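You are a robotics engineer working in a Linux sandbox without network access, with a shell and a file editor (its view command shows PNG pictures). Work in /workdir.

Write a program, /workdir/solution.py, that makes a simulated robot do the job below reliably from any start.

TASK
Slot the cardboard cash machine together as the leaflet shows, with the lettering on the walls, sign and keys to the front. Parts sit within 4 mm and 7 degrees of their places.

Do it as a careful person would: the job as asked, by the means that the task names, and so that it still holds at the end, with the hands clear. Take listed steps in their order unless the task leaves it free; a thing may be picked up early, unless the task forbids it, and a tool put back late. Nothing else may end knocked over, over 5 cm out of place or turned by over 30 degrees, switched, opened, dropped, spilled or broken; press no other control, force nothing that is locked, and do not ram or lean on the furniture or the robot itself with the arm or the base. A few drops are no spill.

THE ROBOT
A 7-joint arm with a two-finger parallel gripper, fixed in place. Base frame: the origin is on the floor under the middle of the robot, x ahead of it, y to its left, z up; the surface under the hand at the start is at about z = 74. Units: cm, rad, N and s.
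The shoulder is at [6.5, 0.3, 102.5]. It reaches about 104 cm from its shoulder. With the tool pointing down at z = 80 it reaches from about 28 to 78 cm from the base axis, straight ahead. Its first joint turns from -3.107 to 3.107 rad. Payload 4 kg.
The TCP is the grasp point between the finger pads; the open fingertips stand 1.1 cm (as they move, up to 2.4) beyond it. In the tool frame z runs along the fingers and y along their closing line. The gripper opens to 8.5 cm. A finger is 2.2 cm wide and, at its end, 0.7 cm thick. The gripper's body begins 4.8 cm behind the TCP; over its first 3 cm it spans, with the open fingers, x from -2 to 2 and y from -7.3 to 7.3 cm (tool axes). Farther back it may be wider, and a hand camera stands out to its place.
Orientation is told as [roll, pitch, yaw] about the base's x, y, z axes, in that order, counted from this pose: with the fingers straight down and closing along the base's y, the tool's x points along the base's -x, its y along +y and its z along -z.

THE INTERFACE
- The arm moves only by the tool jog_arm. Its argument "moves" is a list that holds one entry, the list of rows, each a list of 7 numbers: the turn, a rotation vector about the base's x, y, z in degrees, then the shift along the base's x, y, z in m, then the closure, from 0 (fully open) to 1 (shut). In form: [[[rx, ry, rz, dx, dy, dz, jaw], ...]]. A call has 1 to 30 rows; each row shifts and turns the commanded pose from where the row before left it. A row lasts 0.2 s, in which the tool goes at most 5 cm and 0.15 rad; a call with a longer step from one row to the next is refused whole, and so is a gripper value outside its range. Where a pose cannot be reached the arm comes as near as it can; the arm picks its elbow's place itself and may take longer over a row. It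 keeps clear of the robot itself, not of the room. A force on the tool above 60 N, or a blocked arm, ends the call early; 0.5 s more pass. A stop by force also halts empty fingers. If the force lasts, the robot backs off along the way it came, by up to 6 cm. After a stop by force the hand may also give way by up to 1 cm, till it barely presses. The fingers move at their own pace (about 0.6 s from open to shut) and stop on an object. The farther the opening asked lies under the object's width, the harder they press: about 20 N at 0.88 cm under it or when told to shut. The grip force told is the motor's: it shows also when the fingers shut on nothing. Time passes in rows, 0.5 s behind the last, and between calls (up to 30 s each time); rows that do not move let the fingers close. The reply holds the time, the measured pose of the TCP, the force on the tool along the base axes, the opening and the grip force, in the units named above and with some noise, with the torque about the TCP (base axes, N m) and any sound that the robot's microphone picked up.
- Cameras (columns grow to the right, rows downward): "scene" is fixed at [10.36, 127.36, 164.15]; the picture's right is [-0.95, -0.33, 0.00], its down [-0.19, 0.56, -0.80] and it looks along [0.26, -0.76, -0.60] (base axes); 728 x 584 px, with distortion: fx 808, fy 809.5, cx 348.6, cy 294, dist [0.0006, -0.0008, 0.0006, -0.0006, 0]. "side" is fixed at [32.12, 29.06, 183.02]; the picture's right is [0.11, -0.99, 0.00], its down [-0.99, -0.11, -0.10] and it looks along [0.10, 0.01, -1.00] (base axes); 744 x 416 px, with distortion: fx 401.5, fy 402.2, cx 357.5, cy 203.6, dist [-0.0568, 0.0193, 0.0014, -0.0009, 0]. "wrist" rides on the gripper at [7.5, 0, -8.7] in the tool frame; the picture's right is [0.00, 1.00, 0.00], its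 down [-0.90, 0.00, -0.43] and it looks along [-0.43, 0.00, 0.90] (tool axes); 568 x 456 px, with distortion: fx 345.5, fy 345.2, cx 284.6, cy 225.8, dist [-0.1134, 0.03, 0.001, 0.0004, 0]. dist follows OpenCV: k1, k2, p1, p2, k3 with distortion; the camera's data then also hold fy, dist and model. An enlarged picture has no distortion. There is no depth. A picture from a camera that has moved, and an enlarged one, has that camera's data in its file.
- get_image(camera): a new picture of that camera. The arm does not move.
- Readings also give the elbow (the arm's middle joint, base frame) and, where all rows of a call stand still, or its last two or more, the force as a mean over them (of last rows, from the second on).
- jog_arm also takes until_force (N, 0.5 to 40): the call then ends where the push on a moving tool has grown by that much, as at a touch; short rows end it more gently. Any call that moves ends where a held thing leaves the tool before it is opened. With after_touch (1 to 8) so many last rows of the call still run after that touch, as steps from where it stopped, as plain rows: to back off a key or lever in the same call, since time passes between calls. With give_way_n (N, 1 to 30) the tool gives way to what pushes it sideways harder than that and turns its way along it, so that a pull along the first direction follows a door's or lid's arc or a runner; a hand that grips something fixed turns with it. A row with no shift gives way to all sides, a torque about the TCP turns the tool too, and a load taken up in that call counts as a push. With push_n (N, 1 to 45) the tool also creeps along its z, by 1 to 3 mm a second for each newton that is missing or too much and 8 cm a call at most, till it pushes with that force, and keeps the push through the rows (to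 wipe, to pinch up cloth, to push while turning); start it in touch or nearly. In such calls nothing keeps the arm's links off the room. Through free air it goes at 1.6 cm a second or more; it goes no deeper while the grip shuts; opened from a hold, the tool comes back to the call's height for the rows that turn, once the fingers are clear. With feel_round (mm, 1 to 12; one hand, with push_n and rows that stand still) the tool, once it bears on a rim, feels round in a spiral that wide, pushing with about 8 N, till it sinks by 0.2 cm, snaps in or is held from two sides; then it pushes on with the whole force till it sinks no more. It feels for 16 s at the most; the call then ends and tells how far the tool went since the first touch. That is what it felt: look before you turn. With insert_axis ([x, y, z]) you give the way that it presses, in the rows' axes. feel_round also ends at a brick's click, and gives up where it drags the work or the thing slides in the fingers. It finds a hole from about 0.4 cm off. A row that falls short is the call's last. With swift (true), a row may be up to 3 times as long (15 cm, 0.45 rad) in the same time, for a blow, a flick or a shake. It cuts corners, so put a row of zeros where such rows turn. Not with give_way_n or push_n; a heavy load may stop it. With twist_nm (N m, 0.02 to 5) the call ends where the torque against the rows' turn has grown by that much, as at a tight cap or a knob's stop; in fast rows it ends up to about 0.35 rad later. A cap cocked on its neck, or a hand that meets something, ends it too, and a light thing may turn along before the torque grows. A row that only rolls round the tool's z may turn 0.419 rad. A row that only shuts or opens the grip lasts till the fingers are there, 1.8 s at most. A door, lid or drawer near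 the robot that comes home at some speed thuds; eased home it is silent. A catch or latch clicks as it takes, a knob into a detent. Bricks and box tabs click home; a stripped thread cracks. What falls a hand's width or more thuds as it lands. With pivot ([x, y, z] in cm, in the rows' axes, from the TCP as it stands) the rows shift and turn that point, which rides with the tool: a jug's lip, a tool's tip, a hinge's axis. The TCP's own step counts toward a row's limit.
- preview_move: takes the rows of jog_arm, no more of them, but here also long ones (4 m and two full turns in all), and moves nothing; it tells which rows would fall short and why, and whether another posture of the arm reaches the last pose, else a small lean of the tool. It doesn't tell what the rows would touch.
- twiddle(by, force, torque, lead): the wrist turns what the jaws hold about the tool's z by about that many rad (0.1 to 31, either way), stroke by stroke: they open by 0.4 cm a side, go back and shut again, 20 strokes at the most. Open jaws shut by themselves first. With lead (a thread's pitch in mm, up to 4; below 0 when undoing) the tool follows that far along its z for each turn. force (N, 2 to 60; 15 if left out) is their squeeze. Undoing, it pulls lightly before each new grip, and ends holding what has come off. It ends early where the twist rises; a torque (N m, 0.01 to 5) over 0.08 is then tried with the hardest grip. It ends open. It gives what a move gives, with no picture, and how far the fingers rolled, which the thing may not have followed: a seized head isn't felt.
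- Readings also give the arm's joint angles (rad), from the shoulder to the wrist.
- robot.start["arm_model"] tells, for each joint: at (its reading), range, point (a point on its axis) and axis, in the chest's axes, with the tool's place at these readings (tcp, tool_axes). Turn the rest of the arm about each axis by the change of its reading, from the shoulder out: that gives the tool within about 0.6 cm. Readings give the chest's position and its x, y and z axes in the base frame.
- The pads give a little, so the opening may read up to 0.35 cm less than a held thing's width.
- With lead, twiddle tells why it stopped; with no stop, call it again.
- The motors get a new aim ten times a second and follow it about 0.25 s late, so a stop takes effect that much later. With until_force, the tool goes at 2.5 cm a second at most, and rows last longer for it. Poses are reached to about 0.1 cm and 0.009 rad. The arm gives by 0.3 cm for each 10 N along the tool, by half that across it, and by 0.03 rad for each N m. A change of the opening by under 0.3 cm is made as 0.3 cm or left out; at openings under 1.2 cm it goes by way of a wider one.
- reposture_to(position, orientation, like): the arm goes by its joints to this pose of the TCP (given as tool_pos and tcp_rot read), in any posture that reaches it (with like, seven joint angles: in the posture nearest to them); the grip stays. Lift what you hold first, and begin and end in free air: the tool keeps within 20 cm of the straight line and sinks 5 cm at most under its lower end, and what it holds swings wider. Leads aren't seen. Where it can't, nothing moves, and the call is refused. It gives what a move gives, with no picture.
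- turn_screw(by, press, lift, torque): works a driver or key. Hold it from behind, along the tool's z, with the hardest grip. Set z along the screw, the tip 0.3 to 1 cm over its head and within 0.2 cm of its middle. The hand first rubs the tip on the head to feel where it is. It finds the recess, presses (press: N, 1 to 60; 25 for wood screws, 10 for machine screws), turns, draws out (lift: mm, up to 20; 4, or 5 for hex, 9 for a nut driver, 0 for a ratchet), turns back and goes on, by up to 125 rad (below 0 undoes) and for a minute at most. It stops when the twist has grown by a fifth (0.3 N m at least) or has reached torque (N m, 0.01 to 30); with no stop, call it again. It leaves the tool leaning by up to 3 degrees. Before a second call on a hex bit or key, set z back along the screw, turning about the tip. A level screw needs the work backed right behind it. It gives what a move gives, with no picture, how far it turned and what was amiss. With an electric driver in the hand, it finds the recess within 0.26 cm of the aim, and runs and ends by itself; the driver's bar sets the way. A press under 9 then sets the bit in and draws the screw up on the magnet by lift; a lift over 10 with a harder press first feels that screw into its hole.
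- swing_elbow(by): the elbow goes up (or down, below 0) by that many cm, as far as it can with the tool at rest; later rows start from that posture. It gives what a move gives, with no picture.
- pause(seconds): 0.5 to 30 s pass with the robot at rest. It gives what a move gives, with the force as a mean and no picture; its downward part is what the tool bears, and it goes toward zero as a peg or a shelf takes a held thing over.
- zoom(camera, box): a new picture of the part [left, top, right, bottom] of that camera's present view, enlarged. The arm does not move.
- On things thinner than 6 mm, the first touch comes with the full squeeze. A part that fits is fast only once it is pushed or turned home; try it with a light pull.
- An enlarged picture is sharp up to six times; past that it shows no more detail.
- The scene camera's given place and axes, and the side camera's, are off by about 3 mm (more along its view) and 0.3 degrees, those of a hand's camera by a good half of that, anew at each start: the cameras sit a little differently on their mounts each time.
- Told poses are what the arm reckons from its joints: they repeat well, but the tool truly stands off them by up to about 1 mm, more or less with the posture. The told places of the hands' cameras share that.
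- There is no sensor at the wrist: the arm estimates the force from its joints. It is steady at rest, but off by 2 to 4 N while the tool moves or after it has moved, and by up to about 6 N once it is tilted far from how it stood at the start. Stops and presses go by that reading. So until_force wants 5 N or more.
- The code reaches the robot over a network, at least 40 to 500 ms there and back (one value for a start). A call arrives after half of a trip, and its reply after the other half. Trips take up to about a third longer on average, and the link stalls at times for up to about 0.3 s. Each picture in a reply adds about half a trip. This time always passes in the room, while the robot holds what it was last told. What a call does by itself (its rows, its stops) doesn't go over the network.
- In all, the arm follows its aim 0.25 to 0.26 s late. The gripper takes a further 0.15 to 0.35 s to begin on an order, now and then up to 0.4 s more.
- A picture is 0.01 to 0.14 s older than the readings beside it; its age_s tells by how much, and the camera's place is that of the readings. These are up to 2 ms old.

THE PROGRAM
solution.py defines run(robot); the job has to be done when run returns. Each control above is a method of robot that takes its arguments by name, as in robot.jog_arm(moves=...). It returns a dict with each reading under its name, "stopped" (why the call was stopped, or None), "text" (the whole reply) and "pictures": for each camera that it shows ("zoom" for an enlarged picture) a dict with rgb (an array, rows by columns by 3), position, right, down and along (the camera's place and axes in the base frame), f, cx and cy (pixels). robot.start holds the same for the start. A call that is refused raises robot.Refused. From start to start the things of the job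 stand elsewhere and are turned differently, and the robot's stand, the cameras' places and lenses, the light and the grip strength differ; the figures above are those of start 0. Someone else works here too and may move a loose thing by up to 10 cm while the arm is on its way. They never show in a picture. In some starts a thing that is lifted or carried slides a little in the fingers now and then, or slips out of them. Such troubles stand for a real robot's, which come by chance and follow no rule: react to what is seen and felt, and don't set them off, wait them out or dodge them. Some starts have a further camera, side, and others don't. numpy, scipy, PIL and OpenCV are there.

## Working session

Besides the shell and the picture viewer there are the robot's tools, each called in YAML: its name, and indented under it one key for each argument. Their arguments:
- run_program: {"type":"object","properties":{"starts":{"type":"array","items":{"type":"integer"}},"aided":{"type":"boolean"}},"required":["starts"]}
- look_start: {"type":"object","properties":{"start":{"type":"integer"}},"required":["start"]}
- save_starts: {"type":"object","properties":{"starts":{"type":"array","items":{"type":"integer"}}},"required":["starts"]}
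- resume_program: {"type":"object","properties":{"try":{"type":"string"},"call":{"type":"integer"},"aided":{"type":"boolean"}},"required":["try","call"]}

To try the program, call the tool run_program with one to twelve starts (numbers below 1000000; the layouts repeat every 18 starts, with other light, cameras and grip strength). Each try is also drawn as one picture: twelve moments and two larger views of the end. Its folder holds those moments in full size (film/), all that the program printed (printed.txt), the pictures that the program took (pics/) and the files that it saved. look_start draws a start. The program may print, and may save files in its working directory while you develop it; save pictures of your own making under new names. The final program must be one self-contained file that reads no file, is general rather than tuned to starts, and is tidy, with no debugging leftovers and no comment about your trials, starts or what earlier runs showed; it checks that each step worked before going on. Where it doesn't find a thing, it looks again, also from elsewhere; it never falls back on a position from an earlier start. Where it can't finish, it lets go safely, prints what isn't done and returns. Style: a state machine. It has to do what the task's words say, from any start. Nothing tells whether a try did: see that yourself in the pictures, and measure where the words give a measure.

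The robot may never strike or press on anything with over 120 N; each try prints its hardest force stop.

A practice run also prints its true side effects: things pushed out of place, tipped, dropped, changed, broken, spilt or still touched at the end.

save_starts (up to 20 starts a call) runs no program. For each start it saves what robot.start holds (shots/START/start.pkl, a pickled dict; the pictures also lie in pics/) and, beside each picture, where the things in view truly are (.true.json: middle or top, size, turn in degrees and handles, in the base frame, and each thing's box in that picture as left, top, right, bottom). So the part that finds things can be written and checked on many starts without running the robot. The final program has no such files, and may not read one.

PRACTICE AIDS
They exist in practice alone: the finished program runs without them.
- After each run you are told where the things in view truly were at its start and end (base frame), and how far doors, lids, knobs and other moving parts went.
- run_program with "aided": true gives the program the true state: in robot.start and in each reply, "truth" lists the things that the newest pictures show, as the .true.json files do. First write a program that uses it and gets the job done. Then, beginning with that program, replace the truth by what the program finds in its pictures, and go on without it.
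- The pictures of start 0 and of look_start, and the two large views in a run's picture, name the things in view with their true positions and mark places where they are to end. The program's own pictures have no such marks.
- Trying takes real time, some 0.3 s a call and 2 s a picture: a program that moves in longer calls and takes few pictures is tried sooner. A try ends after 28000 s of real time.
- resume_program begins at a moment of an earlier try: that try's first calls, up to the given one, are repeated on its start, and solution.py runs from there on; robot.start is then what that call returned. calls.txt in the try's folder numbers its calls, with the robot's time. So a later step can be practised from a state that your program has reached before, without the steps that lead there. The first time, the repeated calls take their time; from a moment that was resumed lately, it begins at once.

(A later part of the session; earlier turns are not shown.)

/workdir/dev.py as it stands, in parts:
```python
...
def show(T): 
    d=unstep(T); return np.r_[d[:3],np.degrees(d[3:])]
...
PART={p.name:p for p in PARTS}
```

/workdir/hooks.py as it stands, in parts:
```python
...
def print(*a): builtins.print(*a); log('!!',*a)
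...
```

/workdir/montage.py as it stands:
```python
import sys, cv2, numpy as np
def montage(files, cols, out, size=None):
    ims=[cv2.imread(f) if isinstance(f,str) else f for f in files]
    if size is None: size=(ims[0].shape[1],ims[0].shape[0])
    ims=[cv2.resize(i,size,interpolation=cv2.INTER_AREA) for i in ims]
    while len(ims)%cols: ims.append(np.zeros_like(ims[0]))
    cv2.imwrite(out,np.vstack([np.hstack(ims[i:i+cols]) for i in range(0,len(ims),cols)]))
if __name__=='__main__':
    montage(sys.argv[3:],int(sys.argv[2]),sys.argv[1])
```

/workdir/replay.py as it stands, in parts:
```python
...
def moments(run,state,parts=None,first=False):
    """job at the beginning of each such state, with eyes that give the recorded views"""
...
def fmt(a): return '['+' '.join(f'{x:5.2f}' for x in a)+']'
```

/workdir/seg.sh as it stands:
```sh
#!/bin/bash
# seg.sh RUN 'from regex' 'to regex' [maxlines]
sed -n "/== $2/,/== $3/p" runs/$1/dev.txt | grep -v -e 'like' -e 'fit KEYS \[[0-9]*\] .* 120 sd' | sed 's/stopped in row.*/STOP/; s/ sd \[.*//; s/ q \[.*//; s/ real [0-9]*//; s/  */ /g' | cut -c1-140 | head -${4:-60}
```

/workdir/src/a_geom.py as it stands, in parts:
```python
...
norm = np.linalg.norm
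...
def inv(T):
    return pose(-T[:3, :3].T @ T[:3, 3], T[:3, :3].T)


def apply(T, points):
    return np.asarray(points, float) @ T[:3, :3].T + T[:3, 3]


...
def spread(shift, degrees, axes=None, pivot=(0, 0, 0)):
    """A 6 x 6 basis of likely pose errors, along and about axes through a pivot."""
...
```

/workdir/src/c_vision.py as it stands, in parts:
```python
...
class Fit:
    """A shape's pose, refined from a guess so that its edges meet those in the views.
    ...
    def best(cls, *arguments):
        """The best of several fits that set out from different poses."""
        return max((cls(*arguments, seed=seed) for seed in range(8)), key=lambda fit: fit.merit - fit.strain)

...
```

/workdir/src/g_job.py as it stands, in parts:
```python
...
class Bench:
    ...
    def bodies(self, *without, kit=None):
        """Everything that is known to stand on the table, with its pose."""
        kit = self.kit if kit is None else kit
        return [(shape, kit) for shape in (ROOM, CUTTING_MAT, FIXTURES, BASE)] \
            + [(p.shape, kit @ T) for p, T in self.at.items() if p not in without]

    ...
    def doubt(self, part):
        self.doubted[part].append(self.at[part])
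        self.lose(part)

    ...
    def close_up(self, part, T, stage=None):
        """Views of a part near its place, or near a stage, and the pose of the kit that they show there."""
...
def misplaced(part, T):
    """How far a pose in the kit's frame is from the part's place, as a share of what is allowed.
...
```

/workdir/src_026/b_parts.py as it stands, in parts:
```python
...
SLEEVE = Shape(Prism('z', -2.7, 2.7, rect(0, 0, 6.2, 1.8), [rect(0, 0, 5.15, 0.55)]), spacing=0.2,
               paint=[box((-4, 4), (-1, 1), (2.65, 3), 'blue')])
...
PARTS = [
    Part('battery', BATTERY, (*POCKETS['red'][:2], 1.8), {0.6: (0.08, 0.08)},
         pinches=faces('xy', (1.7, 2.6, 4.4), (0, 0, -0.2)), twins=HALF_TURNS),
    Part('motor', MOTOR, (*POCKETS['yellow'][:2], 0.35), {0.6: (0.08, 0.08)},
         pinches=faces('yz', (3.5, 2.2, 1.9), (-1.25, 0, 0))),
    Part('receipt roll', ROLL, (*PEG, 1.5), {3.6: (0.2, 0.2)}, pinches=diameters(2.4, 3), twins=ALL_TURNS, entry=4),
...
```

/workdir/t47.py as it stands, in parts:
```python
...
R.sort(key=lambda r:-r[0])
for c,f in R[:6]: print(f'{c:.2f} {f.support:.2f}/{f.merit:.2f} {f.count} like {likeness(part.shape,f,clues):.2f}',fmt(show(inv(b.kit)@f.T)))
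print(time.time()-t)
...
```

View /workdir/v/o.png

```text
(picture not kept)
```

```bash
cd /workdir && cat src/d_arm.py | sed -n 1,140p
```

```text
# ----------------------------------------------------------------------------
# The arm
# ----------------------------------------------------------------------------

DOWN = np.diag([-1.0, 1.0, -1.0])
UPPER_ARM, FOREARM, WRIST = 42.08, 31.43, 30.95
NEAREST, FARTHEST = 25.5, 73.0
FIRM = 15.0


class Setback(Exception):
    """A step did not work as planned."""


@lru_cache(None)
def limb(length):
    return Shape(Prism('z', -5, length + 5, circle(0, 0, 12, 8)))


class Chain:
    """The arm's kinematics, from the model that the robot tells."""

    def __init__(self, start):
        model = start['arm_model']
        chest = pose(start['chest position'], np.array(start['chest axes']).T)
        self.at, self.range = np.array(model['at']), np.array(model['range'])
        self.points = apply(chest, model['point'])
        self.axes = unit(np.array(model['axis']) @ chest[:3, :3].T)
        self.tool = chest @ pose(model['tcp'], Rotation.from_matrix(np.array(model['tool_axes']).T).as_matrix())
        self.shoulder = np.r_[self.points[0, :2], self.points[1, 2]]

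    def stretch(self, tools):
        """For tool poses and a raised elbow: the wrist's distance from the shoulder, its bend and its roll."""
        y, z = tools[..., :3, 1], tools[..., :3, 2]
        out = tools[..., :3, 3] - WRIST * z - self.shoulder
        distance = norm(out, axis=-1, keepdims=True)
        up = unit(Z - unit(out) * unit(out)[..., 2:])
        along = (FOREARM ** 2 - UPPER_ARM ** 2 + distance ** 2) / (2 * distance)
        forearm = unit(along * unit(out) - np.sqrt((FOREARM ** 2 - along ** 2).clip(0)) * up)
        hinge = np.cross(up, out)
        hinge = unit(hinge - (forearm + z) * (hinge * z).sum(-1, keepdims=True)
                     / (1 + (forearm * z).sum(-1, keepdims=True)))
        roll = np.arctan2((np.cross(hinge, y) * z).sum(-1), -(hinge * y).sum(-1))
        swivel = np.cross(forearm, z)
        roll_alone = np.arctan2((np.cross(swivel, y) * z).sum(-1), -(swivel * y).sum(-1))
        bend = np.arccos((forearm * z).sum(-1).clip(-1, 1))
        return distance[..., 0], bend, np.where(bend > 0.5, roll_alone, roll)

    def within_reach(self, T, nearest=NEAREST - 0.5, farthest=FARTHEST + 0.2):
        """The pose, shifted level as far as the reach demands, and leant outward as far as the wrist does."""
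        axis = np.cross(T[:3, 3] - self.shoulder, Z)
        for lean in range(0, 60, 2):
            P = pose(T[:3, 3], turn(axis, lean) @ T[:3, :3])
            out = P[:3, 3] - WRIST * P[:3, 2] - self.shoulder
            level = np.sqrt(max(np.clip(norm(out), nearest, farthest) ** 2 - out[2] ** 2, 0))
            P = shifted(P, np.r_[unit(out[:2]) * level - out[:2], 0])
            if self.stretch(P)[1] < 1.99:
                break
        return P

    def forward(self, joints):
        """The tool's pose, and a point on each joint's axis with its direction."""
        T, points, axes = np.eye(4), [], []
        for p, a, R in zip(self.points, self.axes,
                           Rotation.from_rotvec(self.axes * (joints - self.at)[:, None]).as_matrix()):
            points.append(apply(T, p))
            axes.append(T[:3, :3] @ a)
            T = T @ pose(p - R @ p, R)
        return T @ self.tool, np.array(points), np.array(axes)

    def limbs(self, joints):
        """The arm's links as bodies, from the stand to the wrist."""
        points = self.forward(joints)[1]
        ends = [self.shoulder - 40 * Z, self.shoulder, points[3], points[5]]
        return [(limb(round(norm(b - a))), pose(a, Rotation.align_vectors([b - a], [Z])[0].as_matrix()))
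                for a, b in zip(ends, ends[1:])]

    def solve(self, goal, joints):
        """Joint angles near the given ones that reach the goal, or None."""
        for _ in range(80):
            T, points, axes = self.forward(joints)
            error = np.r_[(goal - T)[:3, 3] / 30, Rotation.from_matrix(goal[:3, :3] @ T[:3, :3].T).as_rotvec()]
            if norm(error) < 0.001:
                return joints
            J = np.vstack([np.cross(axes, T[:3, 3] - points).T / 30, axes.T])
            change = J.T @ np.linalg.solve(J @ J.T + 1e-4 * np.eye(6), error)
            joints = np.clip(joints + change * min(1, 0.3 / np.abs(change).max()), *self.range.T)
        return None

    def upright(self, goal):
        """A posture for the goal with the elbow up and the joints clear of their stops."""
        heading = np.arctan2(*(goal[:2, 3] - self.shoulder[:2])[::-1])
        found = [self.solve(goal, np.array([heading + e / 2, 0.6, e, 1.2, -e / 2, 1.2, last]))
                 for e in (0, 0.5, -0.5) for last in (-2, 0, 2)]
        return min((q for q in found if q is not None), default=None, key=lambda q: abs(q[2]) + 0.2 * abs(q[4])
                   - 4 * min(0.3, np.minimum(q - self.range[:, 0], self.range[:, 1] - q).min()))


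class Arm:
    """Moves the tool through poses, and keeps the latest readings."""

    def __init__(self, robot):
        self.robot, self.chain, self.jaw = robot, Chain(robot.start), 0.0
        self.stiffnesses = []
        self.note(robot.start)

    def note(self, reply):
        self.tool = pose(reply['tool_pos'], Rotation.from_euler('xyz', reply['tcp_rot']).as_matrix() @ DOWN)
        self.reading, self.joints = self.tool, np.array(reply['joint angles'])
        self.width, self.squeeze = reply['gripper_width'], reply['grip_force']

    def rows(self, poses, stride, radians):
        rows, last = [], self.tool
        for T in poses:
            shift = (T - last)[:3, 3]
            rotation = Rotation.from_matrix(T[:3, :3] @ last[:3, :3].T).as_rotvec()
            n = max(1, int(np.ceil(max(norm(shift) / stride, norm(rotation) / radians))))
            rows += [np.r_[np.degrees(rotation) / n, shift / 100 / n, self.jaw].tolist()] * n
            last = T
        return rows

    def reaches(self, way, then=()):
        """Whether the arm can follow the way, and then go through further poses."""
        rows = self.rows([*thinned(np.array(way), 30 - len(then)), *then], 100, 3.2)
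        return 'fall short' not in self.robot.preview_move(moves=[rows])['text']

    def move(self, *poses, stride=4.6, **options):
        """Go through the poses. Tells whether nothing stopped the arm."""
        rows = self.rows(poses, stride, 0.145)
        for i in range(0, len(rows), 30):
            reply = self.robot.jog_arm(moves=[rows[i:i + 30]], **options)
            self.note(self.robot.pause(seconds=1) if 'left the tool' in (reply['stopped'] or '') else reply)
            if reply['stopped'] or 'out of reach' in reply['text']:
                return False
        return True

    def set_jaw(self, width):
        """The opening for the moves to come; at 0 the fingers shut on what is between them."""
```

```bash
cd /workdir && grep -n -e '== .*:\(align\|verify\|inspect\)' runs/028_start91/dev.txt | sed -n 1,60p | awk '{print $2,$3,$4,$5}' | tr '\n' ';' | cut -c1-1800; echo; grep -n 'seated' runs/028_start91/dev.txt runs/028_start107/dev.txt | grep -e side -e sleeve -e deck -e wall -e screen | sed 's/  */ /g'
```

```text
battery:align call 58 real;battery:align call 77 real;battery:verify call 83 real;motor:inspect call 85 real;motor:align call 110 real;motor:verify call 116 real;receipt roll:align call 131;receipt roll:verify call 138;card sleeve:align call 154;card sleeve:verify call 160;right bearer:align call 178;right bearer:verify call 184;left bearer:align call 202;left bearer:verify call 208;back roller:align call 225;back roller:verify call 231;front roller:align call 248;front roller:verify call 254;money:align call 269 real;money:verify call 276 real;right side wall:align call;right side wall:verify call;left side wall:align call;left side wall:verify call;front wall:align call 338;front wall:verify call 345;back wall:align call 360;back wall:verify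 call 368;screen:align call 382 real;screen:verify call 389 real;deck:align call 409 real;deck:verify call 417 real;card:align call 432 real;card:align call 445 real;card:align call 458 real;card:align call 471 real;card:align call 484 real;card:align call 497 real;card:align call 510 real;card:align call 524 real;card:verify call 526 real;card:inspect call 529 real;card:align call 547 real;card:align call 560 real;card:align call 573 real;card:align call 587 real;card:align call 600 real;card:align call 615 real;card:align call 628 real;card:verify call 632 real;card:inspect call 635 real;card:align call 653 real;card:verify call 660 real;key block:align call 673;key block:verify call 679;roof:align call 692 real;roof:verify call 698 real;sign:align call 711 real;sign:verify call 719 real;sign:inspect call 721 real;

runs/028_start91/dev.txt:299: seated card sleeve [ -0.02 0.02 0.02 -0.29 0.12 179.84]
runs/028_start91/dev.txt:515: seated right side wall [-0.01 -0.12 0.12 0.18 -0.17 0.37]
runs/028_start91/dev.txt:551: seated left side wall [-0.02 0.02 0.02 -0.20 -0.08 -0.08]
runs/028_start91/dev.txt:591: seated front wall [-0.01 0.05 0.11 -0.51 0.50 0.14]
runs/028_start91/dev.txt:630: seated back wall [ 0.03 -0.06 0.01 -0.07 0.20 -0.05]
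runs/028_start91/dev.txt:665: seated screen [-0.02 -0.02 -0.11 0.02 0.45 0.32]
runs/028_start91/dev.txt:706: seated deck [-0.06 -0.03 0.06 0.03 -0.16 -0.12]
runs/028_start107/dev.txt:171: seated card sleeve [ 0.06 0.02 0.02 -0.88 -0.33 179.86]
runs/028_start107/dev.txt:428: seated right side wall [ 0.02 -0.11 0.01 -0.04 0.10 0.03]
runs/028_start107/dev.txt:463: seated left side wall [-0.02 0.03 -0.04 -0.23 0.26 0.39]
runs/028_start107/dev.txt:501: seated front wall [ 0.08 0.11 -0.00 -0.33 0.43 -0.02]
runs/028_start107/dev.txt:543: seated back wall [ 0.02 0.06 0.06 -0.89 0.32 0.29]
runs/028_start107/dev.txt:579: seated screen [0.01 0.07 0.11 0.12 0.42 0.17]
runs/028_start107/dev.txt:617: seated deck [ 0.01 -0.01 0.07 0.02 -0.43 0.14]
```

```bash
cd /workdir && cat dev.py replay.py hooks.py | head -230
```

```text
import pickle,glob,os,time,json
for f in sorted(glob.glob('/workdir/src/[a-y]_*.py')): exec(compile(open(f).read(),f,'exec'))
np.set_printoptions(precision=3,suppress=True,linewidth=200)
from montage import montage

Fit.matches=[]
_peaks=Edges.peaks
def peaks(self,*a):
    self.last=_peaks(self,*a); return self.last
Edges.peaks=peaks
_settle=Fit.settle
def settle(self,sets,*a):
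    r=_settle(self,sets,*a); self.matches=[(s.view,s.points,s.pixels+s.normals*s.last[0][:,None],s.normals,s.last[1]) for s in sets]; return r
Fit.settle=settle
def load(n):
    r,n=n.split('/'); return pickle.load(open(glob.glob(f'/workdir/runs/{r}*/{n}.pkl')[0],'rb'))
def show(T): 
    d=unstep(T); return np.r_[d[:3],np.degrees(d[3:])]
def draw(v,fits=(),shapes=()):
    im=np.ascontiguousarray(v.rgb[...,::-1]).clip(0,255).astype(np.uint8)
    for f in fits:
        for vv,p,px,n,w in f.matches:
            if vv is v:
                for q,ww in zip(v.project(apply(f.T,p)),w): cv2.circle(im,tuple(np.rint(q*16).astype(int)),14,(0,255,0) if ww>.15 else (0,0,255),-1,cv2.LINE_AA,4)
    for s,T in shapes:
        P=apply(T,s.edges[:,0]); P=P[v.sees(P,[(s,T)])]
        for q in v.project(P): cv2.circle(im,tuple(np.rint(q*16).astype(int)),12,(255,255,0),-1,cv2.LINE_AA,4)
    return im
def ortho(views,o,u,v,ur,vr,s=40):
    import ortho as O
    return O.ortho([dict(rgb=w.rgb.clip(0,255).astype(np.uint8),w=w) for w in views],o,u,v,ur,vr,s,proj=lambda p,P:p['w'].project(P))
def picture(path):
    d=json.load(open(path[:-4]+'.json')); d['rgb']=cv2.imread(path)[...,::-1]; return d
def runviews(d):
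    L=pickle.load(open(d+'/log.pkl','rb')); out=[]
    files=sorted(f for f in glob.glob(d+'/pics/*.png') if not os.path.basename(f).startswith('000')); files.sort(key=lambda f:int(os.path.basename(f).split('_')[0]))
    for f,m in zip(files,L['views']):
        v=View(picture(f)); v.T=m['T']; v.name=m['name']; v.call=m['call']; v.file=f; v.tool=m['tool']; v.label=m['label']
        v.hand=[(hand(round(m['width'],1),m['name']!='wrist'),m['tool'])]; out.append(v)
    return L,out
NAMES={'battery':'red battery','motor':'yellow motor','receipt roll':'white receipt roll','card sleeve':'card sleeve','money':'play money bundle','key block':'key block'}
def truth(s):
    t={}
    for f in glob.glob(f'/workdir/shots/{s%18}/pics/*.true.json'):
        for x in json.load(open(f))['things']: t[x['name']]=x
    return t
PART={p.name:p for p in PARTS}
from dev import *
import io,zlib,sys
def restore(data):
    class U(pickle.Unpickler):
        def persistent_load(self,i): return {'part':lambda:PART[i[1]],'robot':lambda:None,'none':lambda:None,'rack':lambda:PART[i[1]].rack,'class':lambda:globals()[i[1]]}[i[0]]()
    j=U(io.BytesIO(zlib.decompress(data))).load(); b=j.bench
    if not hasattr(b,'leads'):
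        b.fitted=set(b.fitted); b.leads=defaultdict(list,{p:v[::-1] if isinstance(v,list) else [v] for p,v in b.lost.items()}); b.doubted=defaultdict(list)
        j.shunned=defaultdict(list); j.setbacks=Counter(); j.inspected=True; j.__dict__.pop('staging')
        if j.grasp: j.grasp.gates=None; j.way=j.grasp.way
    return j
def moments(run,state,parts=None,first=False):
    """job at the beginning of each such state, with eyes that give the recorded views"""
    d='runs/'+run; L=pickle.load(open(d+'/log.pkl','rb'))
    files=sorted(f for f in glob.glob(d+'/pics/*.png') if not os.path.basename(f).startswith('000')); files.sort(key=lambda f:int(os.path.basename(f).split('_')[0]))
    S=L['states']; done=set()
    for k,(call,label,data) in enumerate(S):
        name,st=label.split(':')
        if st!=state or (parts and not any(p in name if p!='card' else p==name for p in parts)) or (first and label in done): continue
        done.add(label)
        end=S[k+1][0] if k+1<len(S) else 1e9
        ms=[(f,m) for f,m in zip(files,L['views']) if call<m['call']<=end]
        if not ms: continue
        j=restore(data); j.views=[]; j.call=call; j.run_name=run
        for f,m in ms:
            v=View(picture(f)); v.T=m['T'].copy(); v.name=m['name']; v.call=m['call']; v.file=f
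            v.hand=[(hand(round(m['width'],1),m['name']!='wrist'),m['tool'])]+(j.arm.chain.limbs(m['joints']) if m['name']!='wrist' else [])
            j.views.append(v)
        m=ms[0][1]; j.arm.tool,j.arm.width,j.arm.joints=m['tool'],m['width'],m['joints']
        j.eyes.look=lambda name,points=None,j=j: next(v for v in j.views if v.name==name)
        j.old=[f for f in L['fits'] if f['calls'] and call<f['calls'][0]<=end]
        yield j
def fmt(a): return '['+' '.join(f'{x:5.2f}' for x in a)+']'
import resource,pickle,time,io,base64,zlib,traceback,builtins
np.set_printoptions(precision=2,suppress=True,linewidth=200,floatmode='fixed')
def show(T):
    d=unstep(T); return np.r_[d[:3],np.degrees(d[3:])]
LOG=dict(calls=0,views=[],fits=[],label='',t0=time.time(),states=[],sim=0,brief=[])
_f=open('dev.txt','w',buffering=1)
def log(*a): builtins.print(*a,file=_f)
def print(*a): builtins.print(*a); log('!!',*a)
JOB=[None]
def hook(robot):
    def wrap(name):
        f=getattr(robot,name)
        def g(**k):
            t=time.time(); LOG['calls']+=name!='preview_move' or COUNT_PREVIEW
            try: r=f(**k)
            except robot.Refused as e: log('   REFUSED',name,e); raise
            if 'tool_pos' in r:
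                LOG['sim']=r['t']; j=JOB[0]; off=''
                if j is not None and j.held is not None and j.goal is not None:
                    j.arm.note(r); off=f"off {j.bench.kit[:3,:3].T@j.offset()} rot {np.degrees(j.bench.kit[:3,:3].T@Rotation.from_matrix((j.arm.tool@j.held@inv(j.goal))[:3,:3]).as_rotvec())}"
                log(f"   {LOG['calls']} {name[:3]}",len(k['moves'][0]) if 'moves' in k else '',*[f'{x[:2]}={k[x]}' for x in k if x not in('moves','position','orientation','like')],'t',r['t'],off or r['tool_pos'],'F',r['contact_force'],'w',r['gripper_width'],r['grip_force'],*(('q',np.round(r['joint angles'],1).tolist()) if len(k.get('moves',[[0]*9])[0])>8 and 'until_force' not in k else ()),f'{time.time()-t:.0f}s',(r['stopped'] or '')[:48],*[f'{x}:{r[x]}' for x in r if x not in KEYS0 and not x.startswith('stopped')])
            elif name=='preview_move' and 'fall' in r['text']: log('   preview',len(k['moves'][0]),r['text'][:300])
            return r
        setattr(robot,name,g)
    for n in ('jog_arm','reposture_to','preview_move','zoom','get_image','swing_elbow','pause'): wrap(n)
COUNT_PREVIEW=True
KEYS0={'stopped','text','t','tool_pos','tcp_rot','contact_force','torque','gripper_width','grip_force','joint angles','elbow','chest position','chest axes','pictures',"joints allow a turn about the tool's z of",'mean force','hardest press of base, trunk or arm so far','stops so far'}

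Fit.matches=[]
_peaks=Edges.peaks
def peaks(self,*a):
    self.last=_peaks(self,*a); return self.last
Edges.peaks=peaks
_settle=Fit.settle
def settle(self,sets,*a):
    r=_settle(self,sets,*a); self.matches=[(s.view,s.points,s.pixels+s.normals*s.last[0][:,None],s.normals,s.last[1]) for s in sets]; return r
Fit.settle=settle
_look=Eyes.look
def look(self,name,points=None):
    v=_look(self,name,points); v.call=LOG['calls']
    LOG['views'].append(dict(call=v.call,name=name,T=v.T,tool=self.arm.tool,width=self.arm.width,joints=self.arm.joints,label=LOG['label'])); return v
Eyes.look=look
SHAPES={id(v):k for k,v in list(globals().items()) if isinstance(v,Shape)}
_fit=Fit.__init__
def fit(self,shape,guess,basis,views,*a,**k):
    _fit(self,shape,guess,basis,views,*a,**k)
    if 'seed' not in k: tell(self,shape,guess,basis,views)
_best=Fit.best
def best(*a):
    f=_best(*a); tell(f,*a[:4]); return f
Fit.best=best
def tell(self,shape,guess,basis,views):
    n=SHAPES.get(id(shape),'group'); calls=[getattr(v,'call',0) for v in views]
    if not LOG.get('quiet'):
        log('     fit',n,calls,show(inv(guess)@self.T),f'{self.support:.2f}/{self.merit:.2f}',self.count,'sd',norm(self.doubt[:3],axis=1))
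        LOG['fits'].append(dict(name=n,guess=guess,basis=basis,T=self.T,calls=calls,viewT=[v.T for v in views],label=LOG['label'],support=self.support,matches=[(getattr(m[0],'call',0),m[0].project(apply(self.T,m[1])).astype(np.float32),m[4].astype(np.float32)) for m in self.matches]))
Fit.__init__=fit
def quiet(name,tell=None):
    f=globals()[name]
    def g(*a,**k):
        LOG['quiet']=True; t=time.time()
        try: r=f(*a,**k)
        finally: LOG['quiet']=False
        if tell: log('    ',name,tell(r,*a),f'{time.time()-t:.0f}s')
        return r
    globals()[name]=g
quiet('find_kit'); _find=Bench.find
def find(self,part,views,least):
    LOG['quiet']=True; t=time.time(); LOG['conv']=[]
    try: _find(self,part,views,least)
    finally: LOG['quiet']=False
    log('     find',part.name,len(views),show(self.at[part]) if part in self.at else None,[(round(c,2),*(inv(self.kit)@T)[:3,3].round(1).tolist()) for c,T in sorted(LOG['conv'],key=lambda x:-x[0])[:3]],f'{time.time()-t:.0f}s')
Bench.find=find
_conv=conviction
def conviction(shape,fit,clues):
    r=float(_conv(shape,fit,clues)); LOG['conv'].append((r,fit.T)); return r
_sway=Bench.sway
def sway(self,*a):
    r=_sway(self,*a); log('     sway',r,np.degrees([self.at[w][1,2] for w in self.swaying()])); return r
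Bench.sway=sway
quiet('choose_grasp',lambda g,*a:g and f"c{g.cost:.2f} w{g.width} o{g.opening:.1f} r{g.release:.1f} tcp{g.tool[:3,3]} z{g.tool[:3,2]} cam{g.tool[:3,0]}")
_like=likeness
def likeness(shape,fit,tints):
    r=_like(shape,fit,tints)
    if not LOG.get('quiet'): log(f'     like {r:.2f}')
    return r
class P(pickle.Pickler):
    def persistent_id(self,o):
        if isinstance(o,Part): return ('part',o.name)
        if o is JOB[0].robot: return ('robot',0)
        if isinstance(o,(Obstacles,Shape)): return ('none',0)
        if isinstance(o,np.ndarray):
            if o.size>20000: return ('none',0)
            for p in PARTS:
                if o is p.rack: return ('rack',p.name)
        if isinstance(o,type) and globals().get(o.__name__) is o and o.__name__ in('Job','Arm','Eyes','Pilot','Bench','Chain','View','Grasp','Hunt'): return ('class',o.__name__)
def snapshot(j):
    b=io.BytesIO(); P(b,protocol=2).dump(j); return zlib.compress(b.getvalue())
def restore(data,robot):
    PART={p.name:p for p in PARTS}
    class U(pickle.Unpickler):
        def persistent_load(self,i): return {'part':lambda:PART[i[1]],'robot':lambda:robot,'none':lambda:None,'rack':lambda:PART[i[1]].rack,'class':lambda:globals()[i[1]]}[i[0]]()
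    return U(io.BytesIO(zlib.decompress(data))).load()
class Halt(BaseException): pass
def trace(name):
    f=getattr(Job,name)
    def g(self):
        JOB[0]=self; LOG['label']=f'{self.part.name if self.part else ""}:{name}'
        if name=='choose' and len(self.bench.fitted)>=LOG.get('upto',99): raise Halt
        if time.time()-LOG['t0']>LOG.get('limit',1e9): raise Halt
        log(f"== {LOG['label']} call {LOG['calls']} real {time.time()-LOG['t0']:.0f}"+f' mem {resource.getrusage(0).ru_maxrss//1024}'*(name=='choose'))
        try: LOG['states'].append((LOG['calls'],LOG['label'],snapshot(self)))
        except Exception as e: log('snapshot failed',e)
        if name=='choose': dump()
        try: r=f(self)
        except Exception as e:
            if not isinstance(e,Setback): log(traceback.format_exc()[-900:])
            raise
        if name=='verify' and self.part in self.bench.at: log('     seated',self.part.name,show(inv(self.part.place)@self.bench.at[self.part]))
        return r
    setattr(Job,name,g)
for n in [n for n in 'survey choose scan plan approach grip carry align align_again insert release verify recover finish set_down put_back inspect abandon'.split() if hasattr(Job,n)]: trace(n)
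def dump(**k): pickle.dump({**LOG,**k},open('log.pkl','wb'))
def run(robot):
    hook(robot); LOG.update(OPTIONS)
    if 'state' in OPTIONS:
        j=restore(base64.b64decode(OPTIONS['state']),robot); state=getattr(j,OPTIONS['at']); LOG['calls']=OPTIONS['call']; LOG['state']=None
    else: j=Job(robot); state=j.survey
    JOB[0]=j
    try: j.run(state)
    except Halt: pass
    except Exception: print(traceback.format_exc()[-900:])
    finally: dump(kit=j.bench.kit,mounts=j.eyes.mounts)
    builtins.print('fitted',len(j.bench.fitted),'sim',LOG['sim'],'real',round(time.time()-LOG['t0']))
PATIENCE=OPTIONS.get('patience',3)
```

```bash
cd /workdir && cat > t58.py <<'EOF'
from replay import *
import sys
sl=PART['card sleeve']
for run in sys.argv[1:]:
    print('##',run)
    for st in ('verify',):
        for j in moments(run,st):
            b=j.bench; p=j.part
            if PARTS.index(p)<PARTS.index(sl) or PARTS.index(p)>PARTS.index(PART['screen']): continue
            try: views,kit=b.close_up(p,b.kit@b.at[p])
            except Setback: continue
            T=kit@sl.place
            f=Fit.best(SLEEVE,T,spread((0.08,0.08,0.04),(3,1.5,1),pivot=-2.7*Z),views,b.bodies(sl,kit=kit)[3:])
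            at=inv(kit)@f.T
            print(f'{p.name:16}',f.count,f'{f.support:.2f}','mouth',fmt(apply(at,2.7*Z)-apply(sl.place,2.7*Z)),fmt(show(inv(sl.place)@at)[3:]),'sd',fmt(norm(f.doubt[:3],axis=1)))
EOF
OMP_NUM_THREADS=1 timeout 550 python t58.py 028_start91 > v/a.txt 2>&1 & OMP_NUM_THREADS=1 timeout 550 python t58.py 028_start107 028_start92 > v/b.txt 2>&1; wait; cat v/a.txt v/b.txt
```

```text
## 028_start91
card sleeve      309 0.96 mouth [-0.03  0.03  0.01] [-0.08 -0.17 -0.16] sd [ 0.02  0.00  0.02]
right bearer     250 0.95 mouth [-0.12 -0.04 -0.04] [-0.22 -0.41  0.12] sd [ 0.02  0.01  0.03]
left bearer      0 0.00 mouth [-0.00 -0.00 -0.00] [ 0.00  0.00  0.00] sd [ 0.11  0.16  0.04]
back roller      163 0.98 mouth [-0.08 -0.01 -0.01] [ 0.77 -0.03  0.09] sd [ 0.02  0.05  0.04]
front roller     9 1.00 mouth [-0.07  0.06  0.03] [-0.41  0.39  0.16] sd [ 0.03  0.11  0.04]
money            23 0.96 mouth [-0.04  0.06  0.00] [-1.14  0.75 -0.42] sd [ 0.04  0.05  0.04]
right side wall  283 1.00 mouth [-0.07  0.00  0.02] [ 0.31  0.12  0.01] sd [ 0.02  0.01  0.03]
left side wall   59 0.98 mouth [-0.16 -0.05 -0.02] [-0.25 -1.78 -0.39] sd [ 0.04  0.03  0.03]
front wall       271 0.98 mouth [-0.05 -0.01 -0.05] [ 1.28 -0.02  0.10] sd [ 0.01  0.01  0.03]
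back wall        336 1.00 mouth [-0.11 -0.00 -0.03] [ 0.03  0.42 -0.56] sd [ 0.02  0.01  0.03]
screen           260 0.95 mouth [-0.07  0.06  0.02] [-1.10 -0.26  0.09] sd [ 0.02  0.03  0.03]
## 028_start107
card sleeve      308 0.99 mouth [ 0.03  0.01  0.01] [ 0.20 -0.56 -0.14] sd [ 0.02  0.00  0.02]
right bearer     358 0.94 mouth [-0.03 -0.04 -0.02] [-0.27  0.03 -0.01] sd [ 0.02  0.01  0.02]
left bearer      66 1.00 mouth [ 0.01  0.09 -0.02] [-1.74  0.09 -0.11] sd [ 0.10  0.05  0.04]
back roller      126 0.97 mouth [ 0.04  0.06 -0.02] [-0.30  0.95  0.36] sd [ 0.05  0.05  0.04]
front roller     142 0.98 mouth [ 0.06  0.06 -0.01] [-1.33  0.89  0.39] sd [ 0.05  0.05  0.04]
money            142 0.98 mouth [ 0.04 -0.01  0.02] [ 0.09  0.74  0.33] sd [ 0.05  0.05  0.04]
right side wall  263 0.98 mouth [-0.01  0.02 -0.01] [ 0.26  0.05 -0.12] sd [ 0.02  0.01  0.03]
left side wall   30 1.00 mouth [-0.12  0.02  0.01] [-0.55 -1.02 -0.31] sd [ 0.07  0.06  0.03]
front wall       282 0.98 mouth [-0.01  0.02 -0.06] [-1.04 -0.33 -0.20] sd [ 0.01  0.02  0.03]
back wall        28 0.82 mouth [-0.14 -0.43 -0.00] [ 4.73 -0.70 -0.15] sd [ 0.04  0.05  0.04]
screen           230 0.97 mouth [-0.02 -0.01 -0.01] [ 1.48  0.96 -0.01] sd [ 0.02  0.01  0.03]
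## 028_start92
card sleeve      341 0.99 mouth [ 0.07 -0.03 -0.01] [ 0.40 -0.17 -0.36] sd [ 0.01  0.00  0.02]
right bearer     282 0.95 mouth [ 0.04 -0.07 -0.02] [-0.24 -0.31 -0.05] sd [ 0.02  0.01  0.03]
left bearer      24 1.00 mouth [ 0.03 -0.00  0.01] [ 0.18 -0.11  0.41] sd [ 0.07  0.13  0.04]
back roller      145 1.00 mouth [ 0.04  0.09  0.01] [-1.32 -0.63  0.53] sd [ 0.02  0.06  0.04]
front roller     49 1.00 mouth [ 0.15 -0.34 -0.01] [ 3.94  1.91  0.44] sd [ 0.03  0.08  0.04]
money            111 0.94 mouth [ 0.05  0.01  0.02] [-0.61 -0.35  0.49] sd [ 0.01  0.05  0.04]
right side wall  302 0.99 mouth [ 0.04 -0.01 -0.00] [ 0.22  0.30 -0.86] sd [ 0.02  0.01  0.03]
left side wall   34 0.91 mouth [-0.23  0.08  0.01] [-1.02 -2.65 -0.16] sd [ 0.05  0.06  0.04]
front wall       289 0.96 mouth [ 0.05 -0.04 -0.03] [-0.49  0.62 -0.27] sd [ 0.01  0.01  0.03]
back wall        305 0.97 mouth [-0.01 -0.05 -0.02] [-1.12  0.32 -0.42] sd [ 0.02  0.02  0.03]
screen           244 1.00 mouth [ 0.04 -0.02 -0.01] [-0.89 -0.13 -0.09] sd [ 0.02  0.03  0.03]
```

```bash
cd /workdir && for r in runs/02[678]_* runs/018_start25; do echo -n "${r#runs/} "; sed -n "/== card:align/,/== key block:plan/p" $r/dev.txt | grep -v 'fit CARD' | grep -m3 'fit group' | sed 's/.*\] \[\( *[-0-9.]* *[-0-9.]*\) .*\] [01]\.[0-9]*\/.*/\1/; s/  */ /g' | tr '\n' '|'; sed -n "/== card:align/,/== key block:plan/p" $r/dev.txt | grep -c 'un=6'; done; for r in 91 107; do sed -n "/== card:align/,/== key block:plan/p" runs/028_start$r/dev.txt | grep -A1 -e '== card:align' -e '== card:verify' | grep 'fit group' | sed 's/ sd.*//; s/  */ /g' | cut -c12-40 | tr '\n' '|'; echo; done
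```

```text
026_start53 -0.26 0.49| 0.04 -0.10| 0.08 0.04|3
026_start60  0.07 -0.07|-0.05 -0.02| 0.01 -0.02|2
026_start64  0.19 -0.02|-0.05 0.01| 0.00 -0.00|2
026_start67  0.08 -0.07| 0.02 -0.13|-0.01 0.01|2
027_start72  0.04 -0.09|-0.05 0.06|-0.01 0.02|2
027_start73  0.06 -0.01|-0.05 0.00|0.01 0.01|2
027_start74  0.03 0.04| 0.01 0.00|0.03 0.01|3
027_start76  0.11 -0.01|-0.05 0.00|-0.01 0.01|2
027_start77  0.00 -0.01|-0.08 0.04|-0.01 0.00|2
027_start81  0.09 -0.08| 0.02 -0.07| 0.02 -0.00|2
027_start83  0.01 0.02| 0.03 -0.01| 0.01 0.01|2
027_start87  0.10 -0.06|-0.05 0.05|-0.01 -0.01|2
028_start100  0.16 -0.04|-0.10 0.01| 0.01 0.02|2
028_start102 -0.11 -0.05|-0.01 0.07|-0.01 -0.01|2
028_start103  0.14 -0.02|-0.06 0.11|-0.01 -0.00|2
028_start104 -0.06 -0.03|-0.05 0.06|0.01 0.01|2
028_start105 -0.01 0.10|-0.09 0.06|-0.01 0.01|2
028_start106  0.01 -0.12|-0.08 0.09|-0.02 -0.01|1
028_start107  0.11 -0.07| 0.02 -0.05| 0.01 0.01|45
028_start111  0.05 0.02| 0.00 -0.07| 0.01 0.00|2
028_start91 -0.02 -0.15|-0.04 0.13| 0.02 -0.01|40
028_start92 -0.02 0.04|-0.05 0.03| 0.02 -0.01|2
028_start97  0.08 -0.06| 0.01 0.03| 0.04 -0.01|2
028_start98  0.06 -0.14|-0.05 0.04| 0.00 0.00|2
018_start25 -0.04 -0.09|-0.10 0.06| 0.01 -0.01|23
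[433] [-0.02 -0.15 -0.01 -0.1|[446] [-0.03 -0.23 0.11 -0.04|[459] [-0.02 -0.40 0.15 0.01 |[472] [-0.34 -0.05 0.21 0.07 |[485] [-0.15 -0.23 0.30 -0.07|[498] [-0.12 -0.28 0.16 -0.02|[511] [-0.14 -0.42 0.14 -0.04|[527] [-0.07 -0.22 0.01 0.01 |[548] [-0.07 -0.19 -0.02 -0.1|[561] [-0.08 -0.28 0.06 -0.04|[574] [-0.14 -0.31 0.11 -0.02|[588] [-0.12 -0.31 0.12 -0.05|[601] [-0.20 -0.00 0.32 0.04 |[616] [-0.48 -0.07 0.37 0.03 |[629] [-0.03 -0.29 0.00 -0.03|[633] [ 0.01 -0.17 -0.08 0.00|[654] [-0.01 -0.20 -0.02 -0.0|[661] [-0.00 -0.12 0.04 0.02 |
[401] [ 0.11 -0.07 0.01 -0.05|[414] [ 0.06 -0.15 0.13 -0.02|[427] [-0.01 -0.22 0.26 0.01 |[440] [-0.17 -0.28 0.11 0.02 |[453] [ 0.00 -0.23 0.23 -0.03|[466] [-0.24 -0.26 0.13 0.01 |[479] [-0.08 -0.25 0.15 -0.03|[495] [-0.09 -0.21 0.08 -0.00|[516] [-0.13 -0.16 0.06 -0.04|[529] [-0.24 -0.25 0.11 -0.05|[543] [-0.49 -0.31 0.11 0.01 |[556] [ 0.12 -0.46 0.12 -0.02|[569] [ 0.07 -0.40 0.01 -0.00|[582] [-0.36 -0.18 0.16 0.05 |[595] [ 0.42 -0.29 0.07 -0.00|[610] [-0.15 -0.22 0.13 0.02 |[631] [-0.05 -0.14 0.15 -0.03|[641] [-0.09 -0.14 0.13 -0.09|
```

```bash
cd /workdir && ./seg.sh 028_start107 'sign:inspect' 'back wall:scan' 50; cat runs/028_start107/printed.txt | tail -12
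```

```text
== sign:inspect call 699
 701 jog 29 t 1153.7 [63.12, 19.71, 108.72] F [-0.6, 2.1, -1.2] w 8.47 0.1
 704 jog 26 t 1159.9 [63.43, 17.3, 108.64] F [-0.6, 0.1, 0.0] w 8.47 0.1
 707 jog 15 t 1163.9 [64.34, 18.46, 108.75] F [-1.3, 0.2, -0.3] w 8.52 0.0
 fit BATTERY [702, 705, 708, 709] [-0.18 -0.01 0.10 -0.44 -1.36 0.66] 1.00/0.65 28
 fit MOTOR [702, 705, 708, 709] [0.00 0.00 0.00 0.00 0.00 0.00] 0.00/0.00 0
 fit ROLL [702, 705, 708, 709] [-0.09 0.12 -0.01 -0.18 -0.06 0.02] 1.00/0.67 24
 fit SLEEVE [702, 705, 708, 709] [-0.01 -0.14 0.01 0.65 0.00 -0.01] 1.00/0.86 3
 fit BEARER [702, 705, 708, 709] [0.00 0.00 0.00 0.00 0.00 0.00] 0.00/0.00 0
 fit BEARER [702, 705, 708, 709] [0.00 0.00 0.00 0.00 0.00 0.00] 0.00/0.00 0
 fit ROLLER [702, 705, 708, 709] [0.00 0.00 0.00 0.00 0.00 0.00] 0.00/0.00 0
 fit ROLLER [702, 705, 708, 709] [0.00 0.00 0.00 0.00 0.00 0.00] 0.00/0.00 0
 fit MONEY [702, 705, 708, 709] [-0.35 -0.12 -0.16 0.11 -1.35 0.28] 1.00/0.87 60
 fit SIDE [702, 705, 708, 709] [-0.11 -0.15 0.02 0.16 0.55 0.83] 0.95/0.59 536
 fit SIDE [702, 705, 708, 709] [-0.06 -0.16 0.05 -0.03 0.05 0.34] 0.98/0.66 518
 fit FRONT [702, 705, 708, 709] [ 0.03 0.33 -0.09 -1.15 0.71 -0.35] 0.91/0.58 106
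 fit BACK [702, 705, 708, 709] [-0.11 -0.50 0.21 -0.62 1.72 -1.35] 0.91/0.60 171
 fit SCREEN [702, 705, 708, 709] [-0.05 -0.13 -0.14 -0.58 0.17 0.03] 0.95/0.70 312
 fit DECK [702, 705, 708, 709] [-0.16 -0.21 -0.05 0.01 0.39 -0.01] 0.97/0.71 971
 fit CARD [702, 705, 708, 709] [-0.15 -0.39 -0.16 -2.12 -0.38 0.06] 0.99/0.72 353
 fit KEYS [702, 705, 708, 709] [-0.07 -0.27 0.06 0.33 -0.91 0.15] 0.98/0.59 1040
 fit ROOF [702, 705, 708, 709] [-0.12 -0.24 -0.01 0.01 -0.53 0.19] 0.95/0.63 973
 fit SIGN [702, 705, 708, 709] [-0.08 -0.09 -0.22 0.13 0.86 0.11] 0.98/0.64 616
!! back wall: it is no longer in its place
== sign:choose call 709 mem 333
== back wall:plan call 709
 choose_grasp None 7s
 choose_grasp None 7s
 choose_grasp None 0s
 choose_grasp None 0s
 choose_grasp None 0s
 choose_grasp None 1s
 choose_grasp None 5s
 choose_grasp None 8s
 choose_grasp None 0s
 choose_grasp None 0s
 choose_grasp None 0s
 choose_grasp None 4s
 choose_grasp None 4s
 choose_grasp None 0s
 choose_grasp None 0s
 choose_grasp None 0s
 choose_grasp None 0s
 choose_grasp None 0s
 choose_grasp None 0s
 choose_grasp None 0s
 choose_grasp None 0s
 choose_grasp None 0s
 choose_grasp None 0s
 choose_grasp None 0s
money: it has slipped out of the fingers
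card: it does not go in
card: it does not sit in its place
card: it does not go in
card: it does not sit in its place
back wall: it is no longer in its place
back wall: there is no way to take hold of it
back wall: there is no way to take hold of it
back wall: it is nowhere to be seen
back wall: it is nowhere to be seen
fitted 18 sim 1726.3 real 4331
```

```bash
cd /workdir && for r in runs/02[678]_*; do echo -n "${r#runs/} "; sed -n "/== sign:inspect/,/== .*:choose/p" $r/dev.txt | grep 'fit' | sed 's/ sd.*//' | awk '{n=$NF; s=$(NF-1); split(s,a,"/"); if (n>100) printf "%s:%s(%d) ", substr($2,1,3), a[1], n}' | cut -c1-220; echo; done
```

```text
026_start53 SID:0.96(410) SID:0.97(538) BAC:0.99(139) SCR:1.00(256) DEC:0.99(1000) CAR:0.99(326) KEY:0.98(1040) ROO:0.98(968) SIG:0.97(484) 

026_start60 SID:0.98(549) SID:0.97(541) FRO:1.00(202) BAC:0.99(115) SCR:0.99(307) DEC:1.00(1011) CAR:1.00(357) KEY:0.99(1040) ROO:0.97(985) SIG:0.98(481) 

026_start64 SID:0.97(492) SID:0.96(519) FRO:1.00(117) BAC:0.99(185) SCR:1.00(360) DEC:0.98(1003) CAR:0.99(337) KEY:0.98(1027) ROO:0.92(970) SIG:0.98(480) 

026_start67 SID:0.96(457) SID:0.97(503) FRO:0.94(163) BAC:0.98(118) SCR:0.97(280) DEC:0.97(1009) CAR:0.99(330) KEY:0.99(1040) ROO:0.99(959) SIG:0.98(530) 

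027_start72 SID:0.95(518) SID:0.96(522) BAC:0.99(113) SCR:1.00(131) DEC:0.98(983) CAR:0.98(365) KEY:0.98(1040) ROO:0.98(860) SIG:0.98(491) 

027_start73 SID:0.94(499) SID:0.96(552) FRO:0.99(141) BAC:0.98(135) SCR:1.00(129) DEC:0.99(982) CAR:0.98(383) KEY:0.98(1040) ROO:0.96(865) SIG:0.98(542) 

027_start74 SID:0.95(557) SID:0.95(568) FRO:0.99(139) BAC:0.98(150) SCR:0.98(249) DEC:0.97(991) CAR:0.98(370) KEY:0.98(1040) ROO:0.97(876) SIG:0.98(631) 

027_start76 SID:0.96(475) SID:0.95(508) FRO:1.00(130) BAC:1.00(101) SCR:0.99(159) DEC:0.99(992) CAR:0.99(347) KEY:0.98(1040) ROO:0.96(846) SIG:0.98(503) 

027_start77 SID:0.94(527) SID:0.97(567) FRO:0.99(111) BAC:0.99(146) SCR:0.99(172) DEC:0.97(1004) CAR:0.98(389) KEY:0.98(1040) ROO:0.97(858) SIG:0.98(542) 

027_start81 SID:0.94(487) SID:0.95(508) FRO:0.98(165) BAC:0.97(155) SCR:0.99(151) DEC:0.97(966) CAR:0.99(355) KEY:0.97(1040) ROO:0.96(858) SIG:0.97(546) 

027_start83 SID:0.95(517) SID:0.97(518) BAC:0.99(102) SCR:0.99(266) DEC:0.98(1011) CAR:0.99(294) KEY:0.98(1040) ROO:0.97(965) SIG:0.98(489) 

027_start87 SID:0.94(454) SID:0.97(487) SCR:1.00(130) DEC:0.97(965) CAR:0.99(373) KEY:0.96(1040) ROO:0.96(882) SIG:0.98(528) 

028_start100 SID:0.95(473) SID:0.96(487) FRO:0.99(198) BAC:0.99(186) SCR:1.00(350) DEC:0.99(990) CAR:0.99(341) KEY:0.98(1038) ROO:0.93(958) SIG:0.98(509) 

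028_start102 SID:0.93(489) SID:0.96(501) FRO:0.99(132) BAC:1.00(109) SCR:0.98(311) DEC:0.95(969) CAR:0.99(359) KEY:0.99(1040) ROO:0.97(892) SIG:0.98(531) 

028_start103 SID:0.96(449) SID:0.94(422) BAC:0.99(116) SCR:0.98(276) DEC:0.98(1000) CAR:1.00(333) KEY:0.99(1035) ROO:0.96(958) SIG:0.99(516) 

028_start104 SID:0.96(572) SID:0.95(563) FRO:0.98(118) BAC:1.00(111) SCR:0.99(278) DEC:0.94(981) CAR:0.98(370) KEY:0.97(1040) ROO:0.91(992) SIG:0.98(513) 

028_start105 SID:0.95(539) SID:0.96(529) FRO:0.99(159) BAC:0.93(168) SCR:0.97(312) DEC:0.98(999) CAR:0.99(360) KEY:0.98(1040) ROO:0.99(893) SIG:0.97(616) 

028_start106 SID:0.96(455) SID:0.97(513) BAC:0.99(136) SCR:1.00(279) DEC:0.99(978) CAR:0.99(336) KEY:0.98(1040) ROO:0.95(968) SIG:0.98(520) 

028_start107 SID:0.95(536) SID:0.98(518) FRO:0.91(106) BAC:0.91(171) SCR:0.95(312) DEC:0.97(971) CAR:0.99(353) KEY:0.98(1040) ROO:0.95(973) SIG:0.98(616) 

028_start111 SID:0.94(511) SID:0.97(499) FRO:0.99(134) BAC:0.98(137) SCR:0.97(144) DEC:0.94(994) CAR:0.99(363) KEY:0.98(1040) ROO:0.97(895) SIG:0.98(533) 

028_start91 SID:0.96(458) SID:0.96(522) SCR:1.00(262) DEC:0.98(978) CAR:0.98(394) KEY:0.98(1040) ROO:0.94(860) SIG:0.97(539) 

028_start92 SID:0.94(485) SID:0.97(562) BAC:0.99(106) SCR:0.98(263) DEC:0.93(999) CAR:0.99(361) KEY:0.97(1040) ROO:0.96(900) SIG:0.97(571) 

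028_start97 SID:0.97(495) SID:0.97(527) FRO:0.99(145) BAC:0.98(132) SCR:0.95(164) DEC:0.99(974) CAR:0.99(351) KEY:0.97(1040) ROO:0.98(906) SIG:0.98(646) 

028_start98 SID:0.95(490) SID:0.98(531) FRO:0.99(105) BAC:0.99(101) SCR:1.00(141) DEC:0.95(972) CAR:0.99(356) KEY:0.99(1040) ROO:0.98(871) SIG:0.96(510) 
```

```bash
cd /workdir && cat > t59.py <<'EOF'
from replay import *
import sys
for run in sys.argv[1:]:
    for j in moments(run,'inspect'):
        b=j.bench; print('##',run,j.call)
        for p in PARTS:
            if p not in b.fitted or p.rack is None: continue
            f=Fit.best(p.shape,b.kit@b.at[p],spread(0.15,1.5),j.views,b.bodies(p)[3:])
            if f.count<=100: continue
            g=Fit.best(p.shape,b.kit@b.at[p],spread(0.06,0.4),j.views,b.bodies(p)[3:])
            print(f'{p.name:16}',f.count,f'{f.support:.2f}/{f.merit:.2f} m{misplaced(p,inv(b.kit)@f.T):.2f} | {g.support:.2f}/{g.merit:.2f} m{misplaced(p,inv(b.kit)@g.T):.2f}')
EOF
OMP_NUM_THREADS=1 timeout 550 python t59.py 028_start107 > v/a.txt 2>&1 & OMP_NUM_THREADS=1 timeout 550 python t59.py 028_start91 > v/b.txt 2>&1; wait; cat v/a.txt; tail -12 v/b.txt
```

```text
## 028_start107 216
right bearer     683 0.97/0.63 m0.24 | 0.97/0.63 m0.11
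left bearer      704 0.97/0.68 m0.15 | 0.97/0.67 m0.13
back roller      854 0.98/0.64 m0.24 | 0.98/0.64 m0.24
front roller     854 0.97/0.63 m0.21 | 0.97/0.63 m0.21
## 028_start107 497
right side wall  761 0.95/0.60 m0.48 | 0.95/0.59 m0.49
left side wall   832 0.96/0.63 m0.40 | 0.96/0.63 m0.40
back wall        900 0.97/0.70 m0.56 | 0.97/0.69 m0.51
screen           890 0.96/0.70 m0.35 | 0.97/0.70 m0.34
deck             1040 0.98/0.71 m0.60 | 0.98/0.71 m0.59
## 028_start107 612
right side wall  780 0.95/0.59 m0.50 | 0.94/0.58 m0.47
left side wall   831 0.96/0.64 m0.49 | 0.96/0.64 m0.48
front wall       103 0.92/0.57 m1.11 | 0.92/0.61 m0.14
back wall        823 0.98/0.70 m0.44 | 0.98/0.70 m0.44
screen           869 0.96/0.69 m0.59 | 0.97/0.69 m0.47
deck             1038 0.98/0.70 m0.67 | 0.98/0.70 m0.67
## 028_start107 699
right side wall  536 0.95/0.59 m0.67 | 0.94/0.60 m0.62
left side wall   518 0.98/0.66 m0.62 | 0.97/0.67 m0.48
front wall       106 0.91/0.58 m1.13 | 0.92/0.58 m0.54
back wall        171 0.91/0.60 m1.52 | 0.98/0.61 m0.38
screen           312 0.95/0.70 m0.18 | 0.92/0.69 m0.14
deck             971 0.97/0.71 m0.68 | 0.98/0.71 m0.68
card             353 0.99/0.72 m0.81 | 0.98/0.71 m0.38
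roof             973 0.95/0.63 m0.62 | 0.95/0.63 m0.61
sign             616 0.98/0.64 m0.69 | 0.98/0.64 m0.68
## 028_start107 778
right side wall  462 0.93/0.62 m0.63 | 0.95/0.61 m0.53
left side wall   508 0.95/0.66 m0.51 | 0.96/0.66 m0.50
front wall       104 0.90/0.58 m1.09 | 0.89/0.57 m0.29
screen           313 0.95/0.70 m0.66 | 0.90/0.71 m0.47
deck             969 0.98/0.71 m0.66 | 0.98/0.71 m0.66
card             386 0.99/0.72 m0.68 | 0.98/0.70 m0.36
roof             974 0.96/0.63 m0.60 | 0.96/0.63 m0.58
sign             559 0.97/0.64 m0.72 | 0.97/0.63 m0.71
left side wall   800 0.95/0.57 m0.38 | 0.95/0.57 m0.37
back wall        899 0.97/0.66 m0.34 | 0.97/0.67 m0.50
screen           795 0.97/0.71 m0.25 | 0.96/0.71 m0.23
deck             996 0.98/0.70 m0.48 | 0.98/0.70 m0.47
## 028_start91 721
right side wall  458 0.96/0.60 m0.45 | 0.92/0.57 m0.40
left side wall   522 0.96/0.62 m0.26 | 0.94/0.60 m0.28
screen           262 1.00/0.78 m0.24 | 1.00/0.76 m0.26
deck             978 0.98/0.71 m0.41 | 0.98/0.71 m0.41
card             394 0.98/0.66 m0.35 | 0.97/0.64 m0.23
roof             860 0.94/0.70 m0.15 | 0.94/0.69 m0.15
sign             539 0.97/0.65 m0.28 | 0.97/0.64 m0.28
```

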